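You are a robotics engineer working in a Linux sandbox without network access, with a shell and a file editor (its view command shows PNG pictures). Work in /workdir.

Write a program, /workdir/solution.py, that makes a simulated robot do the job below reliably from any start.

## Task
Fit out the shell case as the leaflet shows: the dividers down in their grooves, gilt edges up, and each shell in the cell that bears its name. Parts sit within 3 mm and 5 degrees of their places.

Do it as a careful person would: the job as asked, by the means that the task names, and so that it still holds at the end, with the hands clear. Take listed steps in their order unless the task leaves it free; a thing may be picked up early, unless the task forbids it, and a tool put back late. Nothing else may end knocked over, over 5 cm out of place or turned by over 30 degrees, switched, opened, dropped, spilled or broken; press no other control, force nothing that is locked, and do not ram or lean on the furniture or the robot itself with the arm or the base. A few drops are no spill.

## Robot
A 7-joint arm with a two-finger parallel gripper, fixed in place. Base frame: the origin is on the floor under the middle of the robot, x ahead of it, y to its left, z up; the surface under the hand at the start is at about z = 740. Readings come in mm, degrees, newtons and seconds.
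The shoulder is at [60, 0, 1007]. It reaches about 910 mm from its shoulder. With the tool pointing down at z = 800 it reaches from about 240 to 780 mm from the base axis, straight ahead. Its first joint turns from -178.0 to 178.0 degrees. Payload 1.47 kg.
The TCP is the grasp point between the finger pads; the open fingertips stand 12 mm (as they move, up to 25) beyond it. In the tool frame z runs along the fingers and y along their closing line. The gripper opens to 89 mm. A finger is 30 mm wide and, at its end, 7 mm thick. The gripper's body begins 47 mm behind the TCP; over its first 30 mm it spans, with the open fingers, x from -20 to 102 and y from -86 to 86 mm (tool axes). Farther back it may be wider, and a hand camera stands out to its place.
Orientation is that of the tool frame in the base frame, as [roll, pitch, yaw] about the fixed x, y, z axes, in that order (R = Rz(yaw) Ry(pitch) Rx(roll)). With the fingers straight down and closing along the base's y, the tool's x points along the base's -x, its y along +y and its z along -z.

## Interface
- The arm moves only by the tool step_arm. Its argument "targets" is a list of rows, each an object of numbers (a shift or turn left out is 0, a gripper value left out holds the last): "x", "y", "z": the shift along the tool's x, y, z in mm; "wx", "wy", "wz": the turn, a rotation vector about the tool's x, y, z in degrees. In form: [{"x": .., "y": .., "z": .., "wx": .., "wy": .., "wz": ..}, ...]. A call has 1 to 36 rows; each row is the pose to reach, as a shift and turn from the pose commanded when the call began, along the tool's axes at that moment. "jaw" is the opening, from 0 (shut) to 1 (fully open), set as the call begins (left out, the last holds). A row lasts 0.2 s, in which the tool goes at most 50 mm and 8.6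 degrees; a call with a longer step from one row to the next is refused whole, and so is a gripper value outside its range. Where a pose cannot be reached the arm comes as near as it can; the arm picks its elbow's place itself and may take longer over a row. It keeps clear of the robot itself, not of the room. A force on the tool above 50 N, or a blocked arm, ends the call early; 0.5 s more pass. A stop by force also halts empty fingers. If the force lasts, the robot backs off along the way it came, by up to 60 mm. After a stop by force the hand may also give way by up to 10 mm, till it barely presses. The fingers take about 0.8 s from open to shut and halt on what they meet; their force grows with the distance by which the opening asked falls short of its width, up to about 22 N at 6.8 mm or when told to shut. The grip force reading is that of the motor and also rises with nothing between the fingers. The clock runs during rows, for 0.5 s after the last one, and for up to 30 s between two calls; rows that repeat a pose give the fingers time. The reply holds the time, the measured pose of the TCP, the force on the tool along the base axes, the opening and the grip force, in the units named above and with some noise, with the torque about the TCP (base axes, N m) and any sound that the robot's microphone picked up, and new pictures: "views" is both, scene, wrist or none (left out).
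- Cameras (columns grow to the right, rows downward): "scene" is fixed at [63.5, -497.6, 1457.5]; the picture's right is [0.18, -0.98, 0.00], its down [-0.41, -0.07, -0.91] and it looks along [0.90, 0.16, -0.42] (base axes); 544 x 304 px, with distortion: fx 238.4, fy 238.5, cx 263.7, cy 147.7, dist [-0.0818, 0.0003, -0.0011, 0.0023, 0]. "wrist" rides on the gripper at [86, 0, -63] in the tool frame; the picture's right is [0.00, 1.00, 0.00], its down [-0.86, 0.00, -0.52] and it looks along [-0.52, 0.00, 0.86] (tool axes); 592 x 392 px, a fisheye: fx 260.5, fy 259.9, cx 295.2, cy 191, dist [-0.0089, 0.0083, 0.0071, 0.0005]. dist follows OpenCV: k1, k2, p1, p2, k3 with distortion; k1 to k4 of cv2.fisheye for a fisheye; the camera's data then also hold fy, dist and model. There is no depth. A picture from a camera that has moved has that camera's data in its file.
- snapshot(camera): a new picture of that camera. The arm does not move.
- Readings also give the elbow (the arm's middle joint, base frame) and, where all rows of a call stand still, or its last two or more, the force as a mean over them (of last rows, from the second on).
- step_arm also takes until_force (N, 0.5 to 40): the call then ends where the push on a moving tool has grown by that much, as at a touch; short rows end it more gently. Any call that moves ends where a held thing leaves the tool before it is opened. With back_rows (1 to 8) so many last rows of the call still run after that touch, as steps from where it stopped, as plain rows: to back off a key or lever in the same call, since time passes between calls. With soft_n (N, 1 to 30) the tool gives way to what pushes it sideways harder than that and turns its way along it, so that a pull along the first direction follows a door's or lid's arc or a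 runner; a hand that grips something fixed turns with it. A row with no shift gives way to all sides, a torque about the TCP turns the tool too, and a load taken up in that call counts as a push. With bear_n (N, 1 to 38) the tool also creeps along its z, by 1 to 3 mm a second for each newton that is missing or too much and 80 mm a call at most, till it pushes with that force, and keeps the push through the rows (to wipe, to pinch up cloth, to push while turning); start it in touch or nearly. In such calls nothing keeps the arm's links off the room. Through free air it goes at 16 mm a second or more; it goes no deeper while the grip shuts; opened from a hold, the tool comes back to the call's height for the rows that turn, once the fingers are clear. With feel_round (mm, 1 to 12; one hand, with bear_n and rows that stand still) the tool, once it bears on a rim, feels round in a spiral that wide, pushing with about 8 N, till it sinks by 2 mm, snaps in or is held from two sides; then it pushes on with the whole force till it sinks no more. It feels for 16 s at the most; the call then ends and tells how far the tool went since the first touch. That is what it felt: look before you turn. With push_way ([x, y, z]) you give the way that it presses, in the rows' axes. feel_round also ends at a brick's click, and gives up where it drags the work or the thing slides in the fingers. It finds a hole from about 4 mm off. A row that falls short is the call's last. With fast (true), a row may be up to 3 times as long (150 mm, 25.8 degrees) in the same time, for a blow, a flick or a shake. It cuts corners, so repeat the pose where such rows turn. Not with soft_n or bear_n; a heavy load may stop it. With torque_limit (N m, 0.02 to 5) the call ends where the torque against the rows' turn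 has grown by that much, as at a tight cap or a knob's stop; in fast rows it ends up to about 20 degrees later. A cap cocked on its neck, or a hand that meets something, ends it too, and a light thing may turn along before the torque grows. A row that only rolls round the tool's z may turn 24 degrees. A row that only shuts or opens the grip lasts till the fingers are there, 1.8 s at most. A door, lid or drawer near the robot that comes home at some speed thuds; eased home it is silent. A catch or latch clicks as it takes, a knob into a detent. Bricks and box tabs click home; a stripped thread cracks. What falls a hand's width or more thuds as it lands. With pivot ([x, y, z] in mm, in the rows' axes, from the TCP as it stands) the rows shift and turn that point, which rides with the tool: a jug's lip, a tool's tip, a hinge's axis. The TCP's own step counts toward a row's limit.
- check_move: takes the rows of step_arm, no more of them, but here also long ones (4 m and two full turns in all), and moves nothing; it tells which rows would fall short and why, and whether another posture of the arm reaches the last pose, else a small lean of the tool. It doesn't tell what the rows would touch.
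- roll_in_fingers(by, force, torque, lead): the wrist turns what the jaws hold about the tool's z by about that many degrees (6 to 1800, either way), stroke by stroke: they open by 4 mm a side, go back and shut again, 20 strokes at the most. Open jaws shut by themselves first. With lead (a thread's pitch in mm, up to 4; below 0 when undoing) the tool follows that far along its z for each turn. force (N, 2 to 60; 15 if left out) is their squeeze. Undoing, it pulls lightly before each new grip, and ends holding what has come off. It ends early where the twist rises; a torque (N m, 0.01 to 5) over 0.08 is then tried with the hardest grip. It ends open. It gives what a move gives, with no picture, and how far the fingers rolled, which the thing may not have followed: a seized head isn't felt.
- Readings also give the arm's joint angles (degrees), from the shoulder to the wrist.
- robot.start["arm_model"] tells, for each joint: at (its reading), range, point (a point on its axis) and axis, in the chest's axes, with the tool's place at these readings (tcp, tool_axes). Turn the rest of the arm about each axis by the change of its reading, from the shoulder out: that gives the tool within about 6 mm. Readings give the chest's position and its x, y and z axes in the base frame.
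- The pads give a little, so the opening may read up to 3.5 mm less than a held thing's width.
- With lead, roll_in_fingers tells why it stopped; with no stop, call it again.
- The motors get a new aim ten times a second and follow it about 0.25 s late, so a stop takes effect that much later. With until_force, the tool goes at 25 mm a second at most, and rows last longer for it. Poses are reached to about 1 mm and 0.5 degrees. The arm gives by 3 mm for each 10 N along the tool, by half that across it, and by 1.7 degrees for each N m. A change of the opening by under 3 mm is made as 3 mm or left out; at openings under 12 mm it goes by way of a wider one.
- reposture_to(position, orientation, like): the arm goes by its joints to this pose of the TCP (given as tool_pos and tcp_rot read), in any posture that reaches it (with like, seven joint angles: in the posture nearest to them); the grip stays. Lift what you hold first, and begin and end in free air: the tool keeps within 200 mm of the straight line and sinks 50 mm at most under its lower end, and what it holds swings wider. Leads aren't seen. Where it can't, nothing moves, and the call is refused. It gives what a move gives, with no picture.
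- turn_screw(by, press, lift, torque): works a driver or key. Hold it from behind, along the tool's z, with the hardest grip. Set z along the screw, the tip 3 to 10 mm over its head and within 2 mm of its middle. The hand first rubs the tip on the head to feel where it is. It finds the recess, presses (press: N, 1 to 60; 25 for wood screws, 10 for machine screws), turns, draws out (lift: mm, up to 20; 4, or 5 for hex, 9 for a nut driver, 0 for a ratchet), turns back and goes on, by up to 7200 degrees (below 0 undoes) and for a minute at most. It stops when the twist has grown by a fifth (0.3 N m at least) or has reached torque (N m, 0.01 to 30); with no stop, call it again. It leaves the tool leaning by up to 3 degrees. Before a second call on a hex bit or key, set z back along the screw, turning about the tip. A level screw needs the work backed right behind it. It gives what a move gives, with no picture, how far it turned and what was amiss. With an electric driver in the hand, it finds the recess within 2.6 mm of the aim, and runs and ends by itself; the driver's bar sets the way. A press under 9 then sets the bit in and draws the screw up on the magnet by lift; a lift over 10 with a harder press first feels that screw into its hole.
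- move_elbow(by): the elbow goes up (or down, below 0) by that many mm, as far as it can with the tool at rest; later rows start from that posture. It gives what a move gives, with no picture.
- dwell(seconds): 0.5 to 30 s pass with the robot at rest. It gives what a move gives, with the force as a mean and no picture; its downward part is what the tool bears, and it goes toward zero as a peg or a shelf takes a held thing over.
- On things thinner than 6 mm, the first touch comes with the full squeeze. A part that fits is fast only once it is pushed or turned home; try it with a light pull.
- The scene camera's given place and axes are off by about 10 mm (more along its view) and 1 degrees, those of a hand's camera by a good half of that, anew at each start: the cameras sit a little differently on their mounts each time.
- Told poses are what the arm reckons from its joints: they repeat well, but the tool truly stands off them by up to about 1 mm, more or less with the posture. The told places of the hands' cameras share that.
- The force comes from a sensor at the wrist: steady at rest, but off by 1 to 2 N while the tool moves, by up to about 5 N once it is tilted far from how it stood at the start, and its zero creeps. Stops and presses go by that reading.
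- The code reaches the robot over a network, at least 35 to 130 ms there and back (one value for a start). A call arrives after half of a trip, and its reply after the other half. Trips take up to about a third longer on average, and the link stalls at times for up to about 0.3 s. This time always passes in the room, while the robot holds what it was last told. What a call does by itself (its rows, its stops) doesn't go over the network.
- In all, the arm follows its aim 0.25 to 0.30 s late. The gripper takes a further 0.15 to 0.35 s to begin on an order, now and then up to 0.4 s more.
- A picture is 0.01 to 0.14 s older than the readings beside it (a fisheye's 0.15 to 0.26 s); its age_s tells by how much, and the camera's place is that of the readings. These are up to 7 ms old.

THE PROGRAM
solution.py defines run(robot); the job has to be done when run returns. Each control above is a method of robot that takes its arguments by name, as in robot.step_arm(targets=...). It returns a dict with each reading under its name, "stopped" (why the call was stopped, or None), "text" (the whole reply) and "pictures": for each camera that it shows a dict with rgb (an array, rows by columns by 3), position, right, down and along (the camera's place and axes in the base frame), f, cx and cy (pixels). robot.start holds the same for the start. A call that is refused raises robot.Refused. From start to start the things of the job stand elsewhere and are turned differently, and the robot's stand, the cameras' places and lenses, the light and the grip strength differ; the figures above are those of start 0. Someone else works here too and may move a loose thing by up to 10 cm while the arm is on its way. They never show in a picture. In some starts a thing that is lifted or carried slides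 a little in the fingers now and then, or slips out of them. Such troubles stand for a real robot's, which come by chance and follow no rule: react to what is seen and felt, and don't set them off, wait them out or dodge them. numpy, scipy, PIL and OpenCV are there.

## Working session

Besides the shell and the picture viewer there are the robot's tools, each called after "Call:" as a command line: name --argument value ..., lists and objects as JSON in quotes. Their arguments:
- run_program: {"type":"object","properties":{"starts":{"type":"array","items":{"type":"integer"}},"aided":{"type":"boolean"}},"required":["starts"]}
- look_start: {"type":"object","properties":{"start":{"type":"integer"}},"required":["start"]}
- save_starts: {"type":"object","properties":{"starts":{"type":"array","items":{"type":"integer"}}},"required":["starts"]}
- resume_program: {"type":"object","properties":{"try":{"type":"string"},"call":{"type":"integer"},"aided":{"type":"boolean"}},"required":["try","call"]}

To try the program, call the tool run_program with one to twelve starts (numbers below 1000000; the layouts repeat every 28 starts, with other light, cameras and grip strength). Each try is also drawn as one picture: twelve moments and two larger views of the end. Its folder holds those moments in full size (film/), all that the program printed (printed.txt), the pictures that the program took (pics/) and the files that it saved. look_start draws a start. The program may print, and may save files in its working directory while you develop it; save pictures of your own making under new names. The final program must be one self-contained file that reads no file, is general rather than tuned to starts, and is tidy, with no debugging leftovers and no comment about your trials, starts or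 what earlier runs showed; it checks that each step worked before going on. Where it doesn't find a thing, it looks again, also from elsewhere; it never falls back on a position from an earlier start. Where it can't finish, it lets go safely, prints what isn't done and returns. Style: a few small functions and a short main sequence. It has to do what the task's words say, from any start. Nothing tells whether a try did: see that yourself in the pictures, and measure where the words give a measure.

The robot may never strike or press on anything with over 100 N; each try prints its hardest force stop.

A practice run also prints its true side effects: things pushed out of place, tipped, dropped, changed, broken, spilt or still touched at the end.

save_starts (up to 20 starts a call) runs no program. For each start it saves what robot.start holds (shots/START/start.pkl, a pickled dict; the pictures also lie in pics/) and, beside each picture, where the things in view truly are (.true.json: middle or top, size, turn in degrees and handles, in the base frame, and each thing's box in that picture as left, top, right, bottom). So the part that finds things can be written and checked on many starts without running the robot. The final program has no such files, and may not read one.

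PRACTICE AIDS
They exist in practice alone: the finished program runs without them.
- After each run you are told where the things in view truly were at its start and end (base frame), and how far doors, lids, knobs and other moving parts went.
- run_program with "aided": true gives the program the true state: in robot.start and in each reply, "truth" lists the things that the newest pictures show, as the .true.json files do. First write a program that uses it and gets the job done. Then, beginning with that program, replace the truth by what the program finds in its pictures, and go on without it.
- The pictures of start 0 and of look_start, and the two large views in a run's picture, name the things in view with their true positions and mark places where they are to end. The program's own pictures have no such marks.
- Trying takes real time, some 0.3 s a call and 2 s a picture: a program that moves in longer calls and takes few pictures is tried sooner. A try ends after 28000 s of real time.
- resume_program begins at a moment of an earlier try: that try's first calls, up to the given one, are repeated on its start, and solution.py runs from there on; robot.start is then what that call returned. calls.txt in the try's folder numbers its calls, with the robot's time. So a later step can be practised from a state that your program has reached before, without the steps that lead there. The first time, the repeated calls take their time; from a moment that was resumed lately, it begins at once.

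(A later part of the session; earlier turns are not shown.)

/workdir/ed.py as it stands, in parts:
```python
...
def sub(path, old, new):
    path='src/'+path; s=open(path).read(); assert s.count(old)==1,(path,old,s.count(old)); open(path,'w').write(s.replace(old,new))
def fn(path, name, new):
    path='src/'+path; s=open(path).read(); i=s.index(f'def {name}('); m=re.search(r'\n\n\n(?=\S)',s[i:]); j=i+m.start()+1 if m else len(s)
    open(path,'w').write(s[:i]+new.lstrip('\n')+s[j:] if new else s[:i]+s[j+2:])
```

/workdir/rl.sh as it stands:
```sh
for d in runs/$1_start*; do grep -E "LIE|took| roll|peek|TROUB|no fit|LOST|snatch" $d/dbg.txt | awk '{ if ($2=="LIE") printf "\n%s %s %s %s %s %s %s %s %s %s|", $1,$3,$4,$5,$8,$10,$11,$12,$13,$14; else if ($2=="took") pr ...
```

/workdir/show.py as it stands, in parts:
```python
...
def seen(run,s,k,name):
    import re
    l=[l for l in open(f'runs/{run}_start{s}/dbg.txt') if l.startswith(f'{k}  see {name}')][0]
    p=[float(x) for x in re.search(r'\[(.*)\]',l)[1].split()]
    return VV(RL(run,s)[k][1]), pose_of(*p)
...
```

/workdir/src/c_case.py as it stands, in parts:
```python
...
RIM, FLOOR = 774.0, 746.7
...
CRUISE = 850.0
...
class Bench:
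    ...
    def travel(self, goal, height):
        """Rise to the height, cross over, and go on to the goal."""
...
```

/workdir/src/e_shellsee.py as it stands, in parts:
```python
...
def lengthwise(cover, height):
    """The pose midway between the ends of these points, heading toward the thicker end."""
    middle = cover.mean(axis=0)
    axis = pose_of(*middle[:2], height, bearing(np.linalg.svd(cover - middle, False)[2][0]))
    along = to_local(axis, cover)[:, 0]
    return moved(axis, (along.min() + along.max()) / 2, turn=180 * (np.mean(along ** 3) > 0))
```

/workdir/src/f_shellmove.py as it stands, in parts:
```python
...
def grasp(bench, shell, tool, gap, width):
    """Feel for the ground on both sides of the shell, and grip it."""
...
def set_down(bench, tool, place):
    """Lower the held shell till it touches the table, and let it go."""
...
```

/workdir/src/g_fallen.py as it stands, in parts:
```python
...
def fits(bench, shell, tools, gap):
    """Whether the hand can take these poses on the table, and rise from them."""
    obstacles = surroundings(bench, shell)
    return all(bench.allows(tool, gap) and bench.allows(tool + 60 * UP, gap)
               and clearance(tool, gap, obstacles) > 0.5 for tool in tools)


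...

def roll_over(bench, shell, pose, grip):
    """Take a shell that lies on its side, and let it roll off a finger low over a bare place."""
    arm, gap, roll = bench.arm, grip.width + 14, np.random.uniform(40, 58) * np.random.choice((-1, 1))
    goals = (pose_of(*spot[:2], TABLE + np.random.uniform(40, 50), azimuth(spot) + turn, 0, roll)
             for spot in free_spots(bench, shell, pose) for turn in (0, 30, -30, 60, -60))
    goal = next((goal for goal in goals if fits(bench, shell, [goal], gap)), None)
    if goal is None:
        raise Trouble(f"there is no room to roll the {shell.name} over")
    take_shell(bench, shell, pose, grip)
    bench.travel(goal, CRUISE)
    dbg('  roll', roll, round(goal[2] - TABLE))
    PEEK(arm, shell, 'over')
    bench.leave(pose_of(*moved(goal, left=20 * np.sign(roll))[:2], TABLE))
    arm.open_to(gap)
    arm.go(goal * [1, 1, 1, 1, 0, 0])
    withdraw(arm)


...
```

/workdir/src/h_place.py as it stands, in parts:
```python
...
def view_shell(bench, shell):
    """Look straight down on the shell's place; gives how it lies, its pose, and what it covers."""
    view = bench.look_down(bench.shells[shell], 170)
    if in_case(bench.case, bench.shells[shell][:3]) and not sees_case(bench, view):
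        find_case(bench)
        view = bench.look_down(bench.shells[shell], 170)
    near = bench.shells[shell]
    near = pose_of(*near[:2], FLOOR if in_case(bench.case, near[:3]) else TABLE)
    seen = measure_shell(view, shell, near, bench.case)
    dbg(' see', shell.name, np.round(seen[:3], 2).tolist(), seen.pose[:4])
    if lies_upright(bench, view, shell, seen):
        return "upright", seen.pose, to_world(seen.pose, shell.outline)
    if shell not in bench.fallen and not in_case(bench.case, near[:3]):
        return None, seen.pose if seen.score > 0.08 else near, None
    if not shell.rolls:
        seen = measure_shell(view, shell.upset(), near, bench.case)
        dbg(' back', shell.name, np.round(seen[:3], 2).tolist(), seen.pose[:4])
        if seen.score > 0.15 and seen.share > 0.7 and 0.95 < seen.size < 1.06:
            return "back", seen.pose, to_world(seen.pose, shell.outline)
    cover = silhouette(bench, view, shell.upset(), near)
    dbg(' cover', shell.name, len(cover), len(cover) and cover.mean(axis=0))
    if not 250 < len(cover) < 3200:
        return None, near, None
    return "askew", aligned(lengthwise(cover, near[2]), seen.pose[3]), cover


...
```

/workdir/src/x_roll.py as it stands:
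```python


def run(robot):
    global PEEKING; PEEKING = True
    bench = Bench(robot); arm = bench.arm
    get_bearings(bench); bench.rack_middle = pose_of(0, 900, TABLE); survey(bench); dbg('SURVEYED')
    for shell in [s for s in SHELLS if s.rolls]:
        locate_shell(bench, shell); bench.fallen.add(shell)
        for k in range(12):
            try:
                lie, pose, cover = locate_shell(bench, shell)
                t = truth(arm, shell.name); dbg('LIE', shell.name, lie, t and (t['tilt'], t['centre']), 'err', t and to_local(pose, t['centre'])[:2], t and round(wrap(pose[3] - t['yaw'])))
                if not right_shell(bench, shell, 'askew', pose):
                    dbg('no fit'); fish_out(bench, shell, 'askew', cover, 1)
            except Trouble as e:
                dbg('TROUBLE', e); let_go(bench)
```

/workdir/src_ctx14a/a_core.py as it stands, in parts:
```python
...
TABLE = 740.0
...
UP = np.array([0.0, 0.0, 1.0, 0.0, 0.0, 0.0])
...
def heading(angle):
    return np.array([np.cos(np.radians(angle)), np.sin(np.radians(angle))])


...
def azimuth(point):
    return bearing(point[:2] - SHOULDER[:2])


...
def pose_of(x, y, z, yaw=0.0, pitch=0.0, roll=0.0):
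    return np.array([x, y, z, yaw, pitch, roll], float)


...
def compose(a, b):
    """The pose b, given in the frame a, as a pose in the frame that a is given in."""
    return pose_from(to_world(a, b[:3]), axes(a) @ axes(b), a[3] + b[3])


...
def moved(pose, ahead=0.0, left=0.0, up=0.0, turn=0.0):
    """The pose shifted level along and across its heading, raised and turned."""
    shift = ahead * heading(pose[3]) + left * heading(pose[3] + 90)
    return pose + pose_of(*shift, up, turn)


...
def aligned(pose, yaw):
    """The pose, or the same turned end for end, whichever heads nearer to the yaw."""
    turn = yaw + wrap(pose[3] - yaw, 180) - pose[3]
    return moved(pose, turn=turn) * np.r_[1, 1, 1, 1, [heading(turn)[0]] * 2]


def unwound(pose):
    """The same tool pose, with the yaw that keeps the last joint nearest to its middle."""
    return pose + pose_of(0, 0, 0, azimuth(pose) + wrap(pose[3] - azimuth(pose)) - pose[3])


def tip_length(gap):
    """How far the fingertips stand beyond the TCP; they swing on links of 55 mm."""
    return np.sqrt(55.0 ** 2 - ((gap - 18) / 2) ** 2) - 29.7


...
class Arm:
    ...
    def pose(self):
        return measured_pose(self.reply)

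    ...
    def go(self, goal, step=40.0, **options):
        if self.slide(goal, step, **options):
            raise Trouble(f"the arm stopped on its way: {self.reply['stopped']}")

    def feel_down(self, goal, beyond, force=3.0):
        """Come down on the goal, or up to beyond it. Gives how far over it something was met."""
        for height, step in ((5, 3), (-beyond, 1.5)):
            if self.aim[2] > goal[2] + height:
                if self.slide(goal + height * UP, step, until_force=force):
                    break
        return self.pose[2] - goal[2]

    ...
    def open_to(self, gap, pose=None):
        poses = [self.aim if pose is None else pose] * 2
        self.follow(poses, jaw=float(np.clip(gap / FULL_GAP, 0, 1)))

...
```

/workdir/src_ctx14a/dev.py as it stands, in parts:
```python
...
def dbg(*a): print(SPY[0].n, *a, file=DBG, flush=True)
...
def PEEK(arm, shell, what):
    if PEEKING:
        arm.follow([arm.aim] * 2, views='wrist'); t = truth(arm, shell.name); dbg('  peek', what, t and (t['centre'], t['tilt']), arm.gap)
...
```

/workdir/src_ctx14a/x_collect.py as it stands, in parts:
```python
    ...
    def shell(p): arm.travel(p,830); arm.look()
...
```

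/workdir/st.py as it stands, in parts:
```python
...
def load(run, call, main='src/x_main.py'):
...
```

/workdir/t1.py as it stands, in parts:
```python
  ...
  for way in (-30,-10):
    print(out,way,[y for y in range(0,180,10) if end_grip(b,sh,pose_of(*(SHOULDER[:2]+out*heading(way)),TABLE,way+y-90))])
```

```bash
cd /workdir && sh rl.sh 066 | sed 's/peek over (\[.*\], / peek /'
```

```text
74 whelk upright (0, 753.0]) [ 0.3 -0.3] 0 | took w29.8 g27.6 gr-0.0 | roll -51 46 | 91    peek 52) 27.6 |
99 whelk upright (0, 753.0]) [-0. -0.4] 0  | took w29.8 g27.6 gr-0.0 | roll 43 44 | 116    peek 43) 27.6 |
128 whelk askew (90, 750.0]) [-2.3 -1.7] 2  | took w29.8 g26.5 gr0.1 | roll -51 44 | 145    peek 140) 26.5 |
157 whelk upright (0, 753.0]) [-0.1 -0.6] 0  | took w29.8 g27.6 gr-0.0 | roll -45 43 | 174    peek 46) 27.6 |
194 whelk askew (132, 749.0]) [-1.4 0.9] -1  | took w29.8 g28.4 gr-0.1 | roll -45 46 | 211    peek 90) 28.4 |
225 whelk askew (90, 750.0]) [-1.7 -0.4] 3  | took w29.8 g26.7 gr0.2 | roll 50 43 | 242    peek 38) 26.7 |
254 whelk askew (132, 749.0]) [-1.8 -1.3] 1  | took w29.8 g28.4 gr-0.2 | roll -57 47 | 273    peek 76) 28.4 |
295 whelk askew (90, 750.0]) [-1.6 2.5] -5  | took w29.8 g26.7 gr-0.2 | roll 49 40 | 312    peek 41) 26.7 |
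332 whelk askew (90, 750.0]) [-0.9 -1.3] 3  | took w29.8 g26.7 gr-0.0 | roll -55 45 | 349    peek 34) 26.7 |
363 whelk askew (90, 750.0]) [-2. -1.2] 2  | took w29.8 g26.5 gr0.2 | roll 44 45 | 380    peek 134) 26.5 |
398 whelk askew (90, 750.0]) [-1.6 -0.8] 3  | took w29.8 g26.7 gr0.1 | roll -46 43 | 417    peek 136) 26.7 |
425 whelk askew (90, 750.0]) [-1.4 -1.3] 2  | took w29.8 g26.5 gr0.3 | roll 42 44 | 442    peek 46) 26.5 |
455 turret upright (0, 749.0]) [-1. 0.] 1  | took w17.4 g16.4 gr-0.0 | roll -46 43 | 470    peek 45) 16.4 |
484 turret askew (90, 746.0]) [1.2 0.8] 3  | took w17.4 g17.6 gr0.2 | roll -53 45 | 503    peek 143) 17.6 |
523 turret askew (123, 746.0]) [ 1.9 -1.3] -3 | took w17.4 g18.3 gr-0.0 | roll 57 48 | 541    peek 32) 18.3 |
559 turret askew (90, 746.0]) [1.9 1. ] 3 | took w17.4 g17.6 gr0.1 | roll 43 45 | 576    peek 46) 17.6 |
586 turret upright (0, 749.0]) [0.2 0.5] 0  | took w17.4 g16.8 gr-0.0 | roll -52 44 | 603    peek 52) 16.8 |
623 turret upright (0, 749.0]) [ 0.4 -0.8] 0 | took w17.4 g16.8 gr0.3 | roll -48 42 | 640    peek 48) 16.8 |
648 turret upright (0, 749.0]) [-0.9 0.5] 0  | took w17.4 g16.4 gr0.1 | roll 41 42 | 665    peek 41) 16.4 |
673 turret askew (90, 746.0]) [ 0.8 -1. ] -2| took w17.4 g17.6 gr-0.1 | roll -40 47 | 690    peek 129) 17.6 |
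702 turret askew (90, 746.0]) [ 2. -0.6] -3 | took w17.4 g17.6 gr0.2 | roll -48 46 | 719    peek 137) 17.6 |
727 turret askew (71, 747.0]) [ 0.8 -0.8] -3 | took w17.4 g19.6 gr-0.0 | roll 47 44 | 744    peek 24) 19.2 |
756 turret askew (90, 746.0]) [ 1.7 -1.5] -2 | took w17.4 g17.6 gr-0.1 | roll 55 43 | 773    peek 34) 17.6 |
785 turret askew (134, 746.0]) [ 1.3 -1.1] -3 | took w17.4 g18.8 gr0.1 | roll 49 43 | 802    peek 85) 18.8 |
815 olive upright (0, 750.0]) [0.9 0.3] 0  | took w21.8 g20.0 gr-0.1 | roll -45 49 | 830    peek 45) 20.0 |
838 olive askew (90, 750.0]) [0.8 0.8] -1  | took w21.8 g19.6 gr0.0 | roll 44 45 | 855    peek 46) 19.6 |
863 olive askew (90, 750.0]) [1. 0.6] 0  | took w21.8 g19.6 gr0.2 | roll -42 49 | 880    peek 132) 19.6 |
892 olive askew (90, 750.0]) [0.2 0. ] 1 | took w21.8 g19.6 gr-0.2 | roll 54 50 | 909    peek 144) 19.6 |
927 olive askew (90, 750.0]) [0.4 0. ] -1 | took w21.8 g20.0 gr-0.2 | roll -45 41 | 944    peek 139) 20.0 |
964 olive askew (135, 750.0]) [1.2 0.7] -1  | took w21.8 g20.9 gr0.1 | roll 56 44 | 981    peek 80) 20.9 |
1001 olive askew (56, 751.0]) [ 0.6 -0.7] 1 | took w21.8 g21.6 gr0.3 | roll 51 42 | 1018    peek 107) 21. |
1026 olive askew (56, 751.0]) [ 1.1 -0.1] 1 | took w21.8 g21.6 gr0.0 | roll 41 47 | 1043    peek 96) 21.6 |
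1063 olive askew (178, 749.0]) [0.8 0.2] -1  | took w21.8 g20.0 gr-0.1 | roll 57 46 | 1080    peek 122) 20. |
1092 olive askew (135, 750.0]) [0.9 0.4] -1  | took w21.8 g20.9 gr0.0 | roll 46 42 | 1109    peek 88) 20.9 |
1127 olive askew (56, 751.0]) [ 0.9 -0.2] 0 | 1127 no fit | 1139   snatch olive tips -3 short -0.6 gap 62 leas |
1152 olive askew (56, 751.0]) [ 1.2 -0.8] 1 | took w21.8 g21.6 gr-0.2 | roll -42 44 | 1171    peek 98) 21.6 |

62 whelk upright (0, 753.0]) [0.1 0.3] 0  | took w29.8 g27.7 gr0.3 | roll -56 42 | 81    peek 56) 27.7 | 83 TROUBLE the arm stopped on its way: None |
89 whelk upright (0, 753.0]) [0.1 0.2] 0  | took w29.8 g27.7 gr0.2 | roll -56 46 | 106    peek 57) 27.7 |
114 whelk upright (0, 753.0]) [ 0.7 -0.6] 0 | took w29.8 g27.7 gr0.1 | roll -40 46 | 131    peek 40) 27.7 |
145 whelk askew (90, 750.0]) [-1.4 0.4] -3  | took w29.8 g26.9 gr0.1 | roll 50 40 | 166    peek 39) 26.9 | 168 TROUBLE the arm stopped on its way: None |
176 whelk askew (90, 750.0]) [-2. 1.4] -3  | took w29.8 g26.9 gr0.3 | roll 42 47 | 193    peek 47) 26.9 |
213 whelk askew (90, 750.0]) [-1.4 -1. ] 2 | took w29.8 g26.9 gr-0.0 | roll 49 48 | 231    peek 39) 26.9 |
245 whelk askew (90, 750.0]) [-1.7 -1.8] 2  | took w29.8 g26.9 gr0.2 | roll 54 42 | 262    peek 34) 26.9 | 264 TROUBLE the arm stopped on its way: None |
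270 whelk askew (90, 750.0]) [-1. -1.2] 2  | took w29.8 g26.9 gr0.3 | roll -44 49 | 287    peek 133) 26.9 |
301 whelk askew (132, 749.0]) [-1.4 -2.2] 1  | took w29.8 g28.3 gr0.3 | roll 45 41 | 318    peek 88) 28.3 |
332 whelk askew (90, 750.0]) [-1.3 1.4] -2  | took w29.8 g26.9 gr0.1 | roll 41 43 | 349    peek 130) 26.9 |
357 whelk askew (90, 750.0]) [-0.6 0.5] -3  | took w29.8 g26.3 gr-0.0 | roll -51 41 | 374    peek 38) 26.3 |
394 whelk askew (90, 750.0]) [-1.8 -0.7] 3  | took w29.8 g26.9 gr0.2 | roll 53 50 | 412    peek 143) 26.9 |
425 turret upright (0, 749.0]) [ 0.1 -0.4] 0 | took w17.4 g16.8 gr0.1 | roll 40 40 | 442    peek 40) 16.8 |
456 turret askew (90, 746.0]) [1.9 1.3] 2  | took w17.4 g17.6 gr0.3 | roll -55 43 | 473    peek 144) 17.6 |
485 turret askew (90, 746.0]) [1.8 1.5] 2  | took w17.4 g17.6 gr0.5 | roll 55 45 | 502    peek 33) 17.6 |
514 turret askew (90, 746.0]) [1.5 1.2] 3  | took w17.4 g17.6 gr0.4 | roll -44 47 | 531    peek 134) 17.6 |
543 turret upright (0, 749.0]) [-0.8 0.5] 0  | took w17.4 g16.5 gr0.1 | roll 47 40 | 560    peek 47) 16.5 |
572 turret askew (90, 746.0]) [2.2 1.3] 3  | took w17.4 g17.6 gr0.3 | roll 50 44 | 589    peek 39) 17.6 |
601 turret askew (90, 746.0]) [1.9 1.1] 3  | took w17.4 g17.1 gr0.2 | roll 40 46 | 618    peek 49) 17.1 |
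634 turret askew (90, 746.0]) [1.3 0.9] 3  | took w17.4 g17.6 gr0.3 | roll 49 42 | 651    peek 40) 17.1 |
663 turret askew (134, 746.0]) [2. 0.8] 3  | took w17.4 g18.8 gr0.2 | roll 54 40 | 680    peek 80) 18.8 |
692 turret askew (71, 747.0]) [ 1.5 -1.1] -4 | took w17.4 g19.6 gr0.2 | roll 40 46 | 709    peek 112) 19.6 |
721 turret askew (90, 746.0]) [2.2 0.6] 3  | took w17.4 g17.6 gr0.2 | roll 46 48 | 738    peek 42) 17.6 |
746 turret askew (90, 746.0]) [1.5 0.9] 3  | took w17.4 g17.6 gr0.4 | roll -50 46 | 765    peek 39) 17.6 |
778 olive upright (0, 750.0]) [-0. 0.1] 0  | took w21.8 g19.9 gr0.2 | roll -47 42 | 795    peek 48) 19.9 |
815 olive askew (56, 751.0]) [ 0.5 -0.8] 0 | took w21.8 g21.6 gr0.3 | roll -49 40 | 833    peek 6) 21.6 |
841 olive askew (135, 750.0]) [ 1.4 -0.4] 1 | took w21.8 g20.7 gr0.1 | roll -41 44 | 859    peek 177) 20.7 |
881 olive askew (90, 750.0]) [ 1. -0.7] 1 | took w21.8 g19.6 gr0.2 | roll -41 48 | 900    peek 49) 19.6 |
912 olive askew (135, 750.0]) [0.7 1. ] -2 | took w21.8 g20.7 gr0.1 | roll 41 47 | 929    peek 95) 20.7 |
941 olive askew (90, 750.0]) [ 0.8 -0.3] 0 | took w21.8 g19.6 gr0.1 | roll 50 48 | 958    peek 141) 19.6 |
979 olive askew (178, 749.0]) [0.6 0.4] 0  | took w21.8 g19.9 gr0.1 | roll 44 43 | 996    peek 136) 19.9 |
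1016 olive upright (0, 750.0]) [ 1.2 -0.4] -1 | took w21.8 g19.9 gr0.1 | roll 55 44 | 1033    peek 56) 19.9 |
1053 olive upright (0, 750.0]) [ 0.4 -0.6] 0 | took w21.8 g19.9 gr-0.0 | roll -57 44 | 1070    peek 58) 19.9 |
1082 olive askew (56, 751.0]) [0.2 0.7] 1  | took w21.8 g21.6 gr0.1 | roll 51 48 | 1100    peek 4) 21.6 |
1122 olive upright (0, 750.0]) [ 0.1 -0.1] -1 | took w21.8 g20.4 gr0.1 | roll -45 47 | 1143    peek 51) 20.4 |
1157 olive upright (0, 750.0]) [ 0.5 -0.5] 0 | took w21.8 g19.9 gr0.1 | roll 57 49 | 1174    peek 58) 19.9 |
```

```bash
cd /workdir && cp g_endgrip.bak src/g_fallen.py && python - <<'EOF'
from ed import *
fn('g_fallen.py','end_grip','''
def end_grip(bench, shell, pose):
    """The tool poses that take a shell by its ends, and lay it down a fifth of a turn on; or None."""
    across, length = aligned(moved(pose, turn=90), azimuth(pose) + 90), np.ptp(shell.outline[:, 0])
    back = 0 if shell.name == "turret" else -14
    start = compose(unwound(across) + pose_of(0, 0, 0, 0, back), pose_of(7, 0, tip_length(length)))
    start[2] -= 22 * np.sin(np.radians(back))
    end = pose_of(*across[:2], TABLE + 25, start[3], 60)
    return (start, end) if fits(bench, shell, np.linspace(start, end, 4), length + 16) else None
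''')
fn('g_fallen.py','roll_over','''
def roll_over(bench, shell, start, end):
    """Roll a shell that lies on its side, low over the table, and always to the left."""
    arm, length = bench.arm, np.ptp(shell.outline[:, 0])
    if shell.name == "whelk":
        top = np.r_[moved(bench.shells[shell], 9)[:2], TABLE + 24 + tip_length(0), start[3], 0, 0]
        arm.open_to(0)
        bench.travel(top + 12 * UP, CRUISE)
        h = arm.feel_down(top, 3, 2)
        arm.go(arm.aim + 5 * UP, 0.5)
        arm.go(arm.aim + 30 * UP)
        dbg('  peek press', h); PEEK(arm, shell, 'pressed')
    grasp(bench, shell, start, length + 16, length)
    arm.go(arm.aim + 10 * UP, 5)
    arm.go(end + 8 * UP)
    dbg('  roll', arm.pose[4], arm.gap, arm.reply['stopped'])
    PEEK(arm, shell, 'over')
    set_down(bench, end, np.r_[end[:2], TABLE, end[3], 0, 0])
''')
sub('h_place.py','aligned(lengthwise(cover, near[2]), seen.pose[3])','lengthwise(cover, near[2])')
EOF
sed -i "s/k in range(12)/k in range(11)/; s/for s in SHELLS if s.rolls\]/for s in SHELLS if s.rolls][:2]/" src/x_roll.py; ./build.sh src/x_roll.py; sed -i 's/substr(\$0,1,50)/substr($0,1,60)/' rl.sh
```

```text
(no output)
```

Call:
run_program --starts '[0,1]' --aided true

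```text
start 0: the program ran to its end; ended at 914 s after 584 calls; force stops 0; side effects: none; picture: runs/067_start0/film.png
truly, at the start (base frame, mm): shell case middle [447.0, 204.0, 757.0], turned 93.0 degrees; long divider middle [521.0, 558.0, 760.0], turned -1.0 degrees; long divider middle [520.0, 510.0, 760.0], turned -1.0 degrees; short divider middle [520.0, 462.0, 760.0], turned -1.0 degrees; short divider middle [519.0, 414.0, 760.0], turned -1.0 degrees; small scallop shell middle [843.0, -110.0, 747.0], turned -37.0 degrees; small whelk shell middle [611.0, -14.0, 753.0], turned 163.0 degrees; small cockle shell middle [741.0, 58.0, 750.0], turned 2.0 degrees; small cowrie shell middle [509.0, -132.0, 750.0], turned -141.0 degrees; small red starfish middle [691.0, 239.0, 747.0], turned -73.0 degrees; small moon snail shell middle [670.0, -237.0, 750.0], turned 87.0 degrees; small turret shell middle [395.0, -1.0, 749.0], turned 177.0 degrees; small urchin shell middle [503.0, -210.0, 751.0], turned -119.0 degrees; small olive shell middle [399.0, -79.0, 750.0], turned 17.0 degrees; divider block middle [520.0, 486.0, 747.0], turned -1.0 degrees
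truly, at the end (base frame, mm): shell case middle [447.0, 204.0, 757.0], turned 93.0 degrees; long divider middle [521.0, 558.0, 760.0], turned -1.0 degrees; long divider middle [520.0, 510.0, 760.0], turned -1.0 degrees; short divider middle [520.0, 462.0, 760.0], turned -1.0 degrees; short divider middle [519.0, 414.0, 760.0], turned -1.0 degrees; small scallop shell middle [843.0, -110.0, 747.0], turned -37.0 degrees; small whelk shell middle [634.0, -17.0, 750.0], turned 171.0 degrees; small cockle shell middle [741.0, 58.0, 750.0], turned 2.0 degrees; small cowrie shell middle [509.0, -132.0, 750.0], turned -141.0 degrees; small red starfish middle [691.0, 239.0, 747.0], turned -73.0 degrees; small moon snail shell middle [670.0, -237.0, 750.0], turned 87.0 degrees; small turret shell middle [512.0, -326.0, 746.0], turned 94.0 degrees; small urchin shell middle [503.0, -210.0, 751.0], turned -119.0 degrees; small olive shell middle [399.0, -79.0, 750.0], turned 17.0 degrees

start 1: the program ran to its end; ended at 923 s after 553 calls; force stops 0; side effects: none; picture: runs/067_start1/film.png
truly, at the start (base frame, mm): shell case middle [568.0, 157.0, 757.0], turned 173.0 degrees; long divider middle [578.0, 493.0, 760.0], turned 4.0 degrees; long divider middle [582.0, 445.0, 760.0], turned 4.0 degrees; short divider middle [586.0, 397.0, 760.0], turned 4.0 degrees; short divider middle [589.0, 349.0, 760.0], turned 4.0 degrees; small scallop shell middle [540.0, -251.0, 747.0], turned -96.0 degrees; small whelk shell middle [715.0, -43.0, 753.0], turned 41.0 degrees; small cockle shell middle [380.0, -157.0, 750.0], turned -125.0 degrees; small cowrie shell middle [316.0, -18.0, 750.0], turned 74.0 degrees; small red starfish middle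 [756.0, 55.0, 747.0], turned 7.0 degrees; small moon snail shell middle [637.0, -19.0, 750.0], turned 155.0 degrees; small turret shell middle [642.0, -120.0, 749.0], turned 61.0 degrees; small urchin shell middle [319.0, 72.0, 751.0], turned 147.0 degrees; small olive shell middle [444.0, -80.0, 750.0], turned -148.0 degrees
truly, at the end (base frame, mm): shell case middle [568.0, 157.0, 757.0], turned 173.0 degrees; long divider middle [578.0, 493.0, 760.0], turned 4.0 degrees; long divider middle [582.0, 445.0, 760.0], turned 4.0 degrees; short divider middle [586.0, 397.0, 760.0], turned 4.0 degrees; short divider middle [589.0, 349.0, 760.0], turned 4.0 degrees; small scallop shell middle [540.0, -251.0, 747.0], turned -96.0 degrees; small whelk shell middle [485.0, -161.0, 750.0], turned -1.0 degrees; small cockle shell middle [380.0, -157.0, 750.0], turned -125.0 degrees; small cowrie shell middle [316.0, -18.0, 750.0], turned 74.0 degrees; small red starfish middle [756.0, 55.0, 747.0], turned 7.0 degrees; small moon snail shell middle [637.0, -19.0, 750.0], turned 155.0 degrees; small turret shell middle [628.0, -199.0, 746.0], turned -21.0 degrees; small urchin shell middle [319.0, 72.0, 751.0], turned 147.0 degrees; small olive shell middle [444.0, -80.0, 750.0], turned -148.0 degrees; teal mug middle [894.0, -386.0, 786.0], turned -110.0 degrees
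```

```bash
cd /workdir && sh rl.sh 067 | sed -E 's/[0-9]+ +peek ([a-z]+) \(\[[-0-9.]+, [-0-9.]+,/ \1 /g; s/[0-9]+ +peek press ([-0-9]+...)[0-9]*/h \1/'
```

```text
74 whelk upright (0, 753.0]) [ 0.4 -0.4] 0 | h 2.24 |  pressed  753.0], 0) 0.0 | took w58.5 g58.0 gr0.1 | roll 59 58.0 |  over  758.0], 74) 58.0 |
103 whelk askew (90, 750.0]) [-1.3 1. ] -4 | h 2.14 |  pressed  750.0], 90) 0.0 | 119 TROUBLE the fingers did not get the whelk |
125 whelk askew (90, 750.0]) [-1.3 1.5] -3  | h 2.14 |  pressed  750.0], 90) 0.0 | 141 TROUBLE the fingers did not get the whelk |
147 whelk askew (90, 750.0]) [-2.3 0.9] -3  | h 1.94 |  pressed  750.0], 90) 0.0 | 163 TROUBLE the fingers did not get the whelk |
169 whelk askew (90, 750.0]) [-1.7 1.4] -3  | h 2.04 |  pressed  750.0], 90) 0.0 | 185 TROUBLE the fingers did not get the whelk |
191 whelk askew (90, 750.0]) [-1.8 1. ] -2 | h 1.94 |  pressed  750.0], 90) 0.0 | 207 TROUBLE the fingers did not get the whelk |
213 whelk askew (90, 750.0]) [-2.1 1.4] -3  | h 2.14 |  pressed  750.0], 90) 0.0 | 229 TROUBLE the fingers did not get the whelk |
235 whelk askew (90, 750.0]) [-1.8 1. ] -3 | h 2.14 |  pressed  750.0], 90) 0.0 | 251 TROUBLE the fingers did not get the whelk |
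257 whelk askew (90, 750.0]) [-1. 0.8] -3  | h 1.94 |  pressed  750.0], 90) 0.0 | 273 TROUBLE the fingers did not get the whelk |
279 whelk askew (90, 750.0]) [-1.5 1.4] -4  | h 2.04 |  pressed  750.0], 90) 0.0 | 295 TROUBLE the fingers did not get the whelk |
301 whelk askew (90, 750.0]) [-1.8 1.2] -4  | h 2.24 |  pressed  750.0], 90) 0.0 | 317 TROUBLE the fingers did not get the whelk |
328 turret upright (0, 749.0]) [-0.7 0.3] 1  | took w17.4 g16.4 gr0.2 |
349 turret upright (0, 749.0]) [-0.7 -0.5] 0  | took w63.0 g62.0 gr-0.1 | roll 60 59.6 |  over  759.0], 60) 59.6 |
370 turret askew (90, 746.0]) [-1.5 -0.9] -177  | took w63.0 g63.1 gr-0.2 | roll 60 63.1 |  over  759.0], 150) 63.1 |
397 turret askew (134, 746.0]) [-2.6 -1. ] -176 | took w63.0 g62.0 gr0.2 | roll 59 62.0 |  over  758.0], 165) 62.0 |
424 turret upright (171, 746.0]) [0.6 0.4] 0  | took w63.0 g61.2 gr0.2 | roll 60 60.3 |  over  760.0], 119) 60.3 |
445 turret askew (134, 746.0]) [-1.9 1.1] 177  | took w63.0 g62.0 gr0.1 | roll 60 62.0 |  over  760.0], 75) 62.0 |
466 turret askew (90, 746.0]) [-1.5 1. ] 178 | took w63.0 g62.9 gr0.0 | roll 60 62.9 |  over  761.0], 32) 62.9 |
493 turret askew (90, 746.0]) [-0.9 0.7] 177  | took w17.4 g18.1 gr0.1 |
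516 turret askew (90, 746.0]) [-1.7 1.3] 177  | took w63.0 g63.1 gr0.0 | roll 59 62.9 |  over  761.0], 30) 62.9 |
543 turret askew (90, 746.0]) [-1.1 1.1] 177  | took w63.0 g63.1 gr0.2 | roll 59 63.1 |  over  761.0], 30) 63.1 |
570 turret askew (90, 746.0]) [-2. 1.2] 178  | took w63.0 g62.9 gr-0.1 | roll 59 62.9 |  over  760.0], 31) 62.9 |

61 whelk upright (0, 753.0]) [0.2 0. ] 0 | took w29.8 g27.7 gr0.2 |
86 whelk upright (0, 753.0]) [-0.1 0.5] 0  | h 2.54 |  pressed  753.0], 0) 0.0 | took w58.5 g58.0 gr0.2 | roll 59 58.0 |  over  758.0], 74) 58.0 |
116 whelk askew (90, 750.0]) [-0.7 -1. ] 3 | h 2.14 |  pressed  750.0], 90) 0.0 | 132 TROUBLE the fingers did not get the whelk |
138 whelk askew (90, 750.0]) [-1.2 -0.7] 2  | h 2.14 |  pressed  750.0], 90) 0.0 | 154 TROUBLE the fingers did not get the whelk |
160 whelk askew (90, 750.0]) [-1.1 -1.6] 3  | h 1.94 |  pressed  750.0], 90) 0.0 | 176 TROUBLE the fingers did not get the whelk |
182 whelk askew (90, 750.0]) [-0.6 -1.2] 3  | h 2.04 |  pressed  750.0], 90) 0.0 | 198 TROUBLE the fingers did not get the whelk |
204 whelk askew (90, 750.0]) [-1. -0.9] 2  | h 2.14 |  pressed  750.0], 90) 0.0 | 220 TROUBLE the fingers did not get the whelk |
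226 whelk askew (90, 750.0]) [-1. -0.9] 3  | h 2.24 |  pressed  750.0], 90) 0.0 | 242 TROUBLE the fingers did not get the whelk |
248 whelk askew (90, 750.0]) [-1.9 -0.8] 2  | h 2.24 |  pressed  750.0], 90) 0.0 | 264 TROUBLE the fingers did not get the whelk |
270 whelk askew (90, 750.0]) [-1.9 -0.6] 2  | h 2.24 |  pressed  750.0], 90) 0.0 | 286 TROUBLE the fingers did not get the whelk |
292 whelk askew (90, 750.0]) [-0.9 -0.7] 2  | h 2.24 |  pressed  750.0], 90) 0.0 | 308 TROUBLE the fingers did not get the whelk |
319 turret upright (0, 749.0]) [ 0.1 -0.3] 0 | took w17.4 g16.8 gr0.2 |
342 turret upright (0, 749.0]) [-0.8 -0.3] 0  | took w63.0 g61.9 gr0.2 | roll 60 59.1 |  over  759.0], 60) 59.1 |
363 turret askew (71, 747.0]) [-1.1 -0.2] -176  | took w63.0 g63.6 gr0.0 | roll 59 63.6 |  over  760.0], 132) 63.6 |
384 turret askew (134, 746.0]) [-2.7 0. ] -176 | took w63.0 g61.9 gr0.0 | roll 60 61.9 |  over  759.0], 165) 61.9 |
405 turret upright (171, 746.0]) [-0.1 -0.3] 0  | took w17.4 g16.8 gr0.4 |
428 turret upright (171, 746.0]) [ 0.6 -0.2] 0 | took w63.0 g61.3 gr0.3 | roll 59 61.3 |  over  759.0], 121) 61.3 |
449 turret askew (71, 747.0]) [-2.6 1. ] 176 | took w63.0 g63.6 gr0.2 | roll 59 63.6 |  over  762.0], 12) 63.6 |
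470 turret upright (0, 749.0]) [-0.4 -0.2] 0  | took w63.0 g61.9 gr-0.1 | roll 60 59.1 |  over  760.0], 60) 59.1 |
491 turret askew (90, 746.0]) [-1.9 -0.3] -177  | took w63.0 g63.3 gr0.0 | roll 59 63.3 |  over  759.0], 150) 63.3 |
516 turret askew (134, 746.0]) [-2.1 -0.7] -177  | took w17.4 g19.3 gr0.1 |
539 turret askew (134, 746.0]) [-1.3 -1.1] -177  | took w63.0 g61.9 gr0.4 | roll 59 61.9 |  over  760.0], 74) 61.9 |
```

```bash
cd /workdir && cat src/d_stray.py | sed -n 1,60p; grep -n "RACK\b" src/*.py | head; python - <<'EOF'
import json,glob
t=json.load(open(sorted(glob.glob('/workdir/shots/0/*.true.json')+glob.glob('/workdir/shots/0/pics/*.true.json'))[0]))
for q in (t if isinstance(t,list) else t['things']): print({k:v for k,v in q.items() if k!='box'})
EOF
```

```text
# ---------------------------------------------------------------- a divider that has slipped out

WOOD = paint((0.14, -0.29, 4.8), (0.12, 0.14, 1.0))
NOTCHES = {"long": (40.5, 1), "short": (34.5, -1)}


def rack_boxes(middle):
    """The rack's plate and its two rails."""
    return [box(middle, 83, 95, 6)] + [box(moved(middle, x), 8, 95, 15) for x in (-75, 75)]


def hidden_by(view, boxes):
    """Which pixels show these boxes."""
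    mask = np.zeros(view.rgb.shape[:2], np.uint8)
    for (pose, half), part in itertools.product(boxes, np.linspace(-1, 1, 7)):
        for pixel in view.project(grid(pose + part * half[2] * UP, *half[:2], 3)).reshape(-1, 2):
            cv2.circle(mask, np.int32(pixel + 0.5), 4, 1, -1)
    return mask > 0


class Overlay:
    """Several views laid over each other, with the pale wood and gilt that are not accounted for.

    Each image holds where these show, and what speaks for a wooden face and for a gilt one.
    """

    def __init__(self, views, rack, dividers):
        self.views, self.rack, self.images = views, rack, []
        for view in views:
            clear = ~hidden_by(view, dividers) & (view.rgb.max(axis=-1) > 35)
            gilt, bare = gold(view.rgb) * clear, clear & ~hidden_by(view, rack)
            body = np.maximum(np.minimum(1.5 * WOOD(view.rgb), 1) * bare, gilt)
            wooden = (body - 0.5) * bare
            self.images.append(np.float32(np.dstack([body, wooden, wooden + 3 * gilt - 0.5 * clear])))

    def colours(self, points):
        return np.mean([sample(image[..., 0], view.project(points))
                        for view, image in zip(self.views, self.images)], axis=0)

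    def sees(self, points):
        return True

    def settle(self, kind, pose):
        """The pose of a divider's middle, near this one, that explains most; with its score."""
        x, across = np.meshgrid(np.linspace(-1, 1, 99) * HALF_LENGTH[kind], np.linspace(-0.9, 0.9, 7))
        crossing, half = NOTCHES[kind]
        notched = np.where((np.abs(np.abs(x) - crossing) < 3.5) & (half * across > 0.1), -2, 1)
        faces = []
        for side in (-1, 1):
            faces += [(np.dstack([x, 3 * side + 0 * x, 14 * across]), [0, 28 * side, 0], 1, notched),
                      (np.dstack([x, 3 * across, 14 * side + 0 * x]), [0, 0, 6 * side], 1 + (side > 0), 1)]

        def placed(change):
            return compose(pose, change * [3, 1, 1, 0.5, 0.5, 5])

        def loss(change):
            place, score = placed(change), 0
            frame = axes(place)
src/d_div.py:8:DIVIDER_GAP, SLOT_PITCH, RACK = 28.0, 48.0, (90, 100)
src/e_shellsee.py:178:    solid &= (np.abs(to_local(bench.rack_middle, points)[..., :2]) > RACK).any(axis=-1)
src/f_shellmove.py:56:    return walls(bench.case) + others + [box(bench.rack_middle, *RACK, 15)]
{'name': 'shell case', 'centre': [447.0, 204.0, 757.0], 'size': [260.0, 224.0, 34.0], 'yaw': 93.0, 'tilt': 0, 'foot_top_z': [740.0, 774.0]}
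{'name': 'long divider', 'centre': [521.0, 558.0, 760.0], 'size': [245.0, 6.0, 28.0], 'yaw': -1.0, 'tilt': 0, 'foot_top_z': [746.0, 774.0]}
{'name': 'long divider', 'centre': [520.0, 510.0, 760.0], 'size': [245.0, 6.0, 28.0], 'yaw': -1.0, 'tilt': 0, 'foot_top_z': [746.0, 774.0]}
{'name': 'short divider', 'centre': [520.0, 462.0, 760.0], 'size': [209.0, 6.0, 28.0], 'yaw': -1.0, 'tilt': 0, 'foot_top_z': [746.0, 774.0]}
{'name': 'short divider', 'centre': [519.0, 414.0, 760.0], 'size': [209.0, 6.0, 28.0], 'yaw': -1.0, 'tilt': 0, 'foot_top_z': [746.0, 774.0]}
{'name': 'small scallop shell', 'centre': [843.0, -110.0, 747.0], 'size': [55.0, 49.0, 15.0], 'yaw': -37.0, 'tilt': 0, 'foot_top_z': [740.0, 755.0]}
{'name': 'small whelk shell', 'centre': [611.0, -14.0, 753.0], 'size': [58.0, 28.0, 27.0], 'yaw': 163.0, 'tilt': 0, 'foot_top_z': [740.0, 767.0]}
{'name': 'small cockle shell', 'centre': [741.0, 58.0, 750.0], 'size': [44.0, 48.0, 19.0], 'yaw': 2.0, 'tilt': 0, 'foot_top_z': [740.0, 759.0]}
{'name': 'small cowrie shell', 'centre': [509.0, -132.0, 750.0], 'size': [49.0, 32.0, 20.0], 'yaw': -141.0, 'tilt': 0, 'foot_top_z': [740.0, 760.0]}
{'name': 'small red starfish', 'centre': [691.0, 239.0, 747.0], 'size': [52.0, 54.0, 14.0], 'yaw': -73.0, 'tilt': 0, 'foot_top_z': [740.0, 754.0]}
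{'name': 'small moon snail shell', 'centre': [670.0, -237.0, 750.0], 'size': [40.0, 40.0, 21.0], 'yaw': 87.0, 'tilt': 0, 'foot_top_z': [740.0, 761.0]}
{'name': 'small turret shell', 'centre': [395.0, -1.0, 749.0], 'size': [64.0, 19.0, 18.0], 'yaw': 177.0, 'tilt': 0, 'foot_top_z': [740.0, 758.0]}
{'name': 'small urchin shell', 'centre': [503.0, -210.0, 751.0], 'size': [42.0, 42.0, 22.0], 'yaw': -119.0, 'tilt': 0, 'foot_top_z': [740.0, 762.0]}
{'name': 'small olive shell', 'centre': [399.0, -79.0, 750.0], 'size': [51.0, 20.0, 20.0], 'yaw': 17.0, 'tilt': 0, 'foot_top_z': [740.0, 760.0]}
{'name': 'divider block', 'centre': [520.0, 486.0, 747.0], 'size': [170.0, 190.0, 15.0], 'yaw': -1.0, 'tilt': 0, 'foot_top_z': [740.0, 755.0]}
```

```bash
cd /workdir && python - <<'EOF'
from ed import *
fn('g_fallen.py','end_grip','''
LEAN = [0]
def end_grip(bench, shell, pose):
    """The tool poses that take a shell by its ends, and lay it down a fifth of a turn on; or None."""
    across, length = aligned(moved(pose, turn=90), azimuth(pose) + 90), np.ptp(shell.outline[:, 0])
    side = heading(pose[3] - across[3])[1]
    start = compose(unwound(across) + pose_of(0, 0, 0, 0, 0, LEAN[0] * side), pose_of(7, 0, tip_length(length)))
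    start[2] += (length / 2 + 13) * np.sin(np.radians(LEAN[0])) + 0.4
    end = pose_of(*across[:2], TABLE + 25, start[3], 60)
    return (start, end) if fits(bench, shell, np.linspace(start, end, 4), length + 16) else None
''')
fn('g_fallen.py','roll_over','''
def roll_over(bench, shell, start, end):
    """Roll a shell that lies on its side, low over the table, and always to the left."""
    arm, length = bench.arm, np.ptp(shell.outline[:, 0])
    arm.open_to(length + 6)
    bench.travel(start + 35 * UP, RIM + 40)
    h = arm.feel_down(start, 8, 3)
    arm.go(np.r_[start[:2], arm.pose[2] - 0.3, start[3:]]); f0 = arm.force
    bench.taken_at = arm.aim
    arm.open_to(length - 14)
    dbg('  peek', LEAN[0], round(h, 1), f0, arm.force, arm.gap, arm.reply['grip_force'])
    bench.in_hand = shell
    arm.go(arm.aim + 10 * UP, 5)
    dbg('  peek', arm.gap)
    arm.go(end + 8 * UP)
    dbg('  roll', arm.pose[4], arm.gap, arm.reply['stopped'])
    PEEK(arm, shell, 'over')
    set_down(bench, end, np.r_[end[:2], TABLE, end[3], 0, 0])
''')
EOF
sed -i "s/k in range(11)/k in range(14)/; s/if s.rolls\]\[:2\]/if s.rolls][:1]/; s/^            try:/            LEAN[0] = (0, 4, 8, 12, 16)[k % 5]\n            try:/" src/x_roll.py; ./build.sh src/x_roll.py; cat src/x_roll.py
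```

```text
def run(robot):
    global PEEKING; PEEKING = True
    bench = Bench(robot); arm = bench.arm
    get_bearings(bench); bench.rack_middle = pose_of(0, 900, TABLE); survey(bench); dbg('SURVEYED')
    for shell in [s for s in SHELLS if s.rolls][:1]:
        locate_shell(bench, shell); bench.fallen.add(shell)
        for k in range(14):
            LEAN[0] = (0, 4, 8, 12, 16)[k % 5]
            try:
                lie, pose, cover = locate_shell(bench, shell)
                t = truth(arm, shell.name); dbg('LIE', shell.name, lie, t and (t['tilt'], t['centre']), 'err', t and to_local(pose, t['centre'])[:2], t and round(wrap(pose[3] - t['yaw'])))
                if not right_shell(bench, shell, 'askew', pose):
                    dbg('no fit'); fish_out(bench, shell, 'askew', cover, 1)
            except Trouble as e:
                dbg('TROUBLE', e); let_go(bench)
```

Call:
run_program --starts '[0,1]' --aided true

```text
start 0: the program ran to its end; ended at 536 s after 322 calls; force stops 0; side effects: none; picture: runs/068_start0/film.png
truly, at the start (base frame, mm): shell case middle [447.0, 204.0, 757.0], turned 93.0 degrees; long divider middle [521.0, 558.0, 760.0], turned -1.0 degrees; long divider middle [520.0, 510.0, 760.0], turned -1.0 degrees; short divider middle [520.0, 462.0, 760.0], turned -1.0 degrees; short divider middle [519.0, 414.0, 760.0], turned -1.0 degrees; small scallop shell middle [843.0, -110.0, 747.0], turned -37.0 degrees; small whelk shell middle [611.0, -14.0, 753.0], turned 163.0 degrees; small cockle shell middle [741.0, 58.0, 750.0], turned 2.0 degrees; small cowrie shell middle [509.0, -132.0, 750.0], turned -141.0 degrees; small red starfish middle [691.0, 239.0, 747.0], turned -73.0 degrees; small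 moon snail shell middle [670.0, -237.0, 750.0], turned 87.0 degrees; small turret shell middle [395.0, -1.0, 749.0], turned 177.0 degrees; small urchin shell middle [503.0, -210.0, 751.0], turned -119.0 degrees; small olive shell middle [399.0, -79.0, 750.0], turned 17.0 degrees; divider block middle [520.0, 486.0, 747.0], turned -1.0 degrees
truly, at the end (base frame, mm): shell case middle [447.0, 204.0, 757.0], turned 93.0 degrees; long divider middle [521.0, 558.0, 760.0], turned -1.0 degrees; long divider middle [520.0, 510.0, 760.0], turned -1.0 degrees; short divider middle [520.0, 462.0, 760.0], turned -1.0 degrees; short divider middle [519.0, 414.0, 760.0], turned -1.0 degrees; small scallop shell middle [843.0, -110.0, 747.0], turned -37.0 degrees; small whelk shell middle [593.0, 2.0, 750.0], turned -167.0 degrees; small cockle shell middle [741.0, 58.0, 750.0], turned 2.0 degrees; small cowrie shell middle [509.0, -132.0, 750.0], turned -141.0 degrees; small moon snail shell middle [670.0, -237.0, 750.0], turned 87.0 degrees; small turret shell middle [395.0, -1.0, 749.0], turned 177.0 degrees; small urchin shell middle [503.0, -210.0, 751.0], turned -119.0 degrees; small olive shell middle [399.0, -79.0, 750.0], turned 17.0 degrees; shell case leaflet middle [923.0, 188.0, 873.0], turned -91.0 degrees

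start 1: the program ran to its end; ended at 518 s after 312 calls; force stops 0; side effects: none; picture: runs/068_start1/film.png
truly, at the start (base frame, mm): shell case middle [568.0, 157.0, 757.0], turned 173.0 degrees; long divider middle [578.0, 493.0, 760.0], turned 4.0 degrees; long divider middle [582.0, 445.0, 760.0], turned 4.0 degrees; short divider middle [586.0, 397.0, 760.0], turned 4.0 degrees; short divider middle [589.0, 349.0, 760.0], turned 4.0 degrees; small scallop shell middle [540.0, -251.0, 747.0], turned -96.0 degrees; small whelk shell middle [715.0, -43.0, 753.0], turned 41.0 degrees; small cockle shell middle [380.0, -157.0, 750.0], turned -125.0 degrees; small cowrie shell middle [316.0, -18.0, 750.0], turned 74.0 degrees; small red starfish middle [756.0, 55.0, 747.0], turned 7.0 degrees; small moon snail shell middle [637.0, -19.0, 750.0], turned 155.0 degrees; small turret shell middle [642.0, -120.0, 749.0], turned 61.0 degrees; small urchin shell middle [319.0, 72.0, 751.0], turned 147.0 degrees; small olive shell middle [444.0, -80.0, 750.0], turned -148.0 degrees
truly, at the end (base frame, mm): shell case middle [568.0, 157.0, 757.0], turned 173.0 degrees; long divider middle [578.0, 493.0, 760.0], turned 4.0 degrees; long divider middle [582.0, 445.0, 760.0], turned 4.0 degrees; short divider middle [586.0, 397.0, 760.0], turned 4.0 degrees; short divider middle [589.0, 349.0, 760.0], turned 4.0 degrees; small scallop shell middle [540.0, -251.0, 747.0], turned -96.0 degrees; small whelk shell middle [488.0, -307.0, 750.0], turned 104.0 degrees; small cockle shell middle [380.0, -157.0, 750.0], turned -125.0 degrees; small cowrie shell middle [316.0, -18.0, 750.0], turned 74.0 degrees; small red starfish middle [756.0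, 55.0, 747.0], turned 7.0 degrees; small moon snail shell middle [637.0, -19.0, 750.0], turned 155.0 degrees; small turret shell middle [642.0, -120.0, 749.0], turned 61.0 degrees; small urchin shell middle [319.0, 72.0, 751.0], turned 147.0 degrees; small olive shell middle [444.0, -80.0, 750.0], turned -148.0 degrees; teal mug middle [894.0, -386.0, 786.0], turned -110.0 degrees
```

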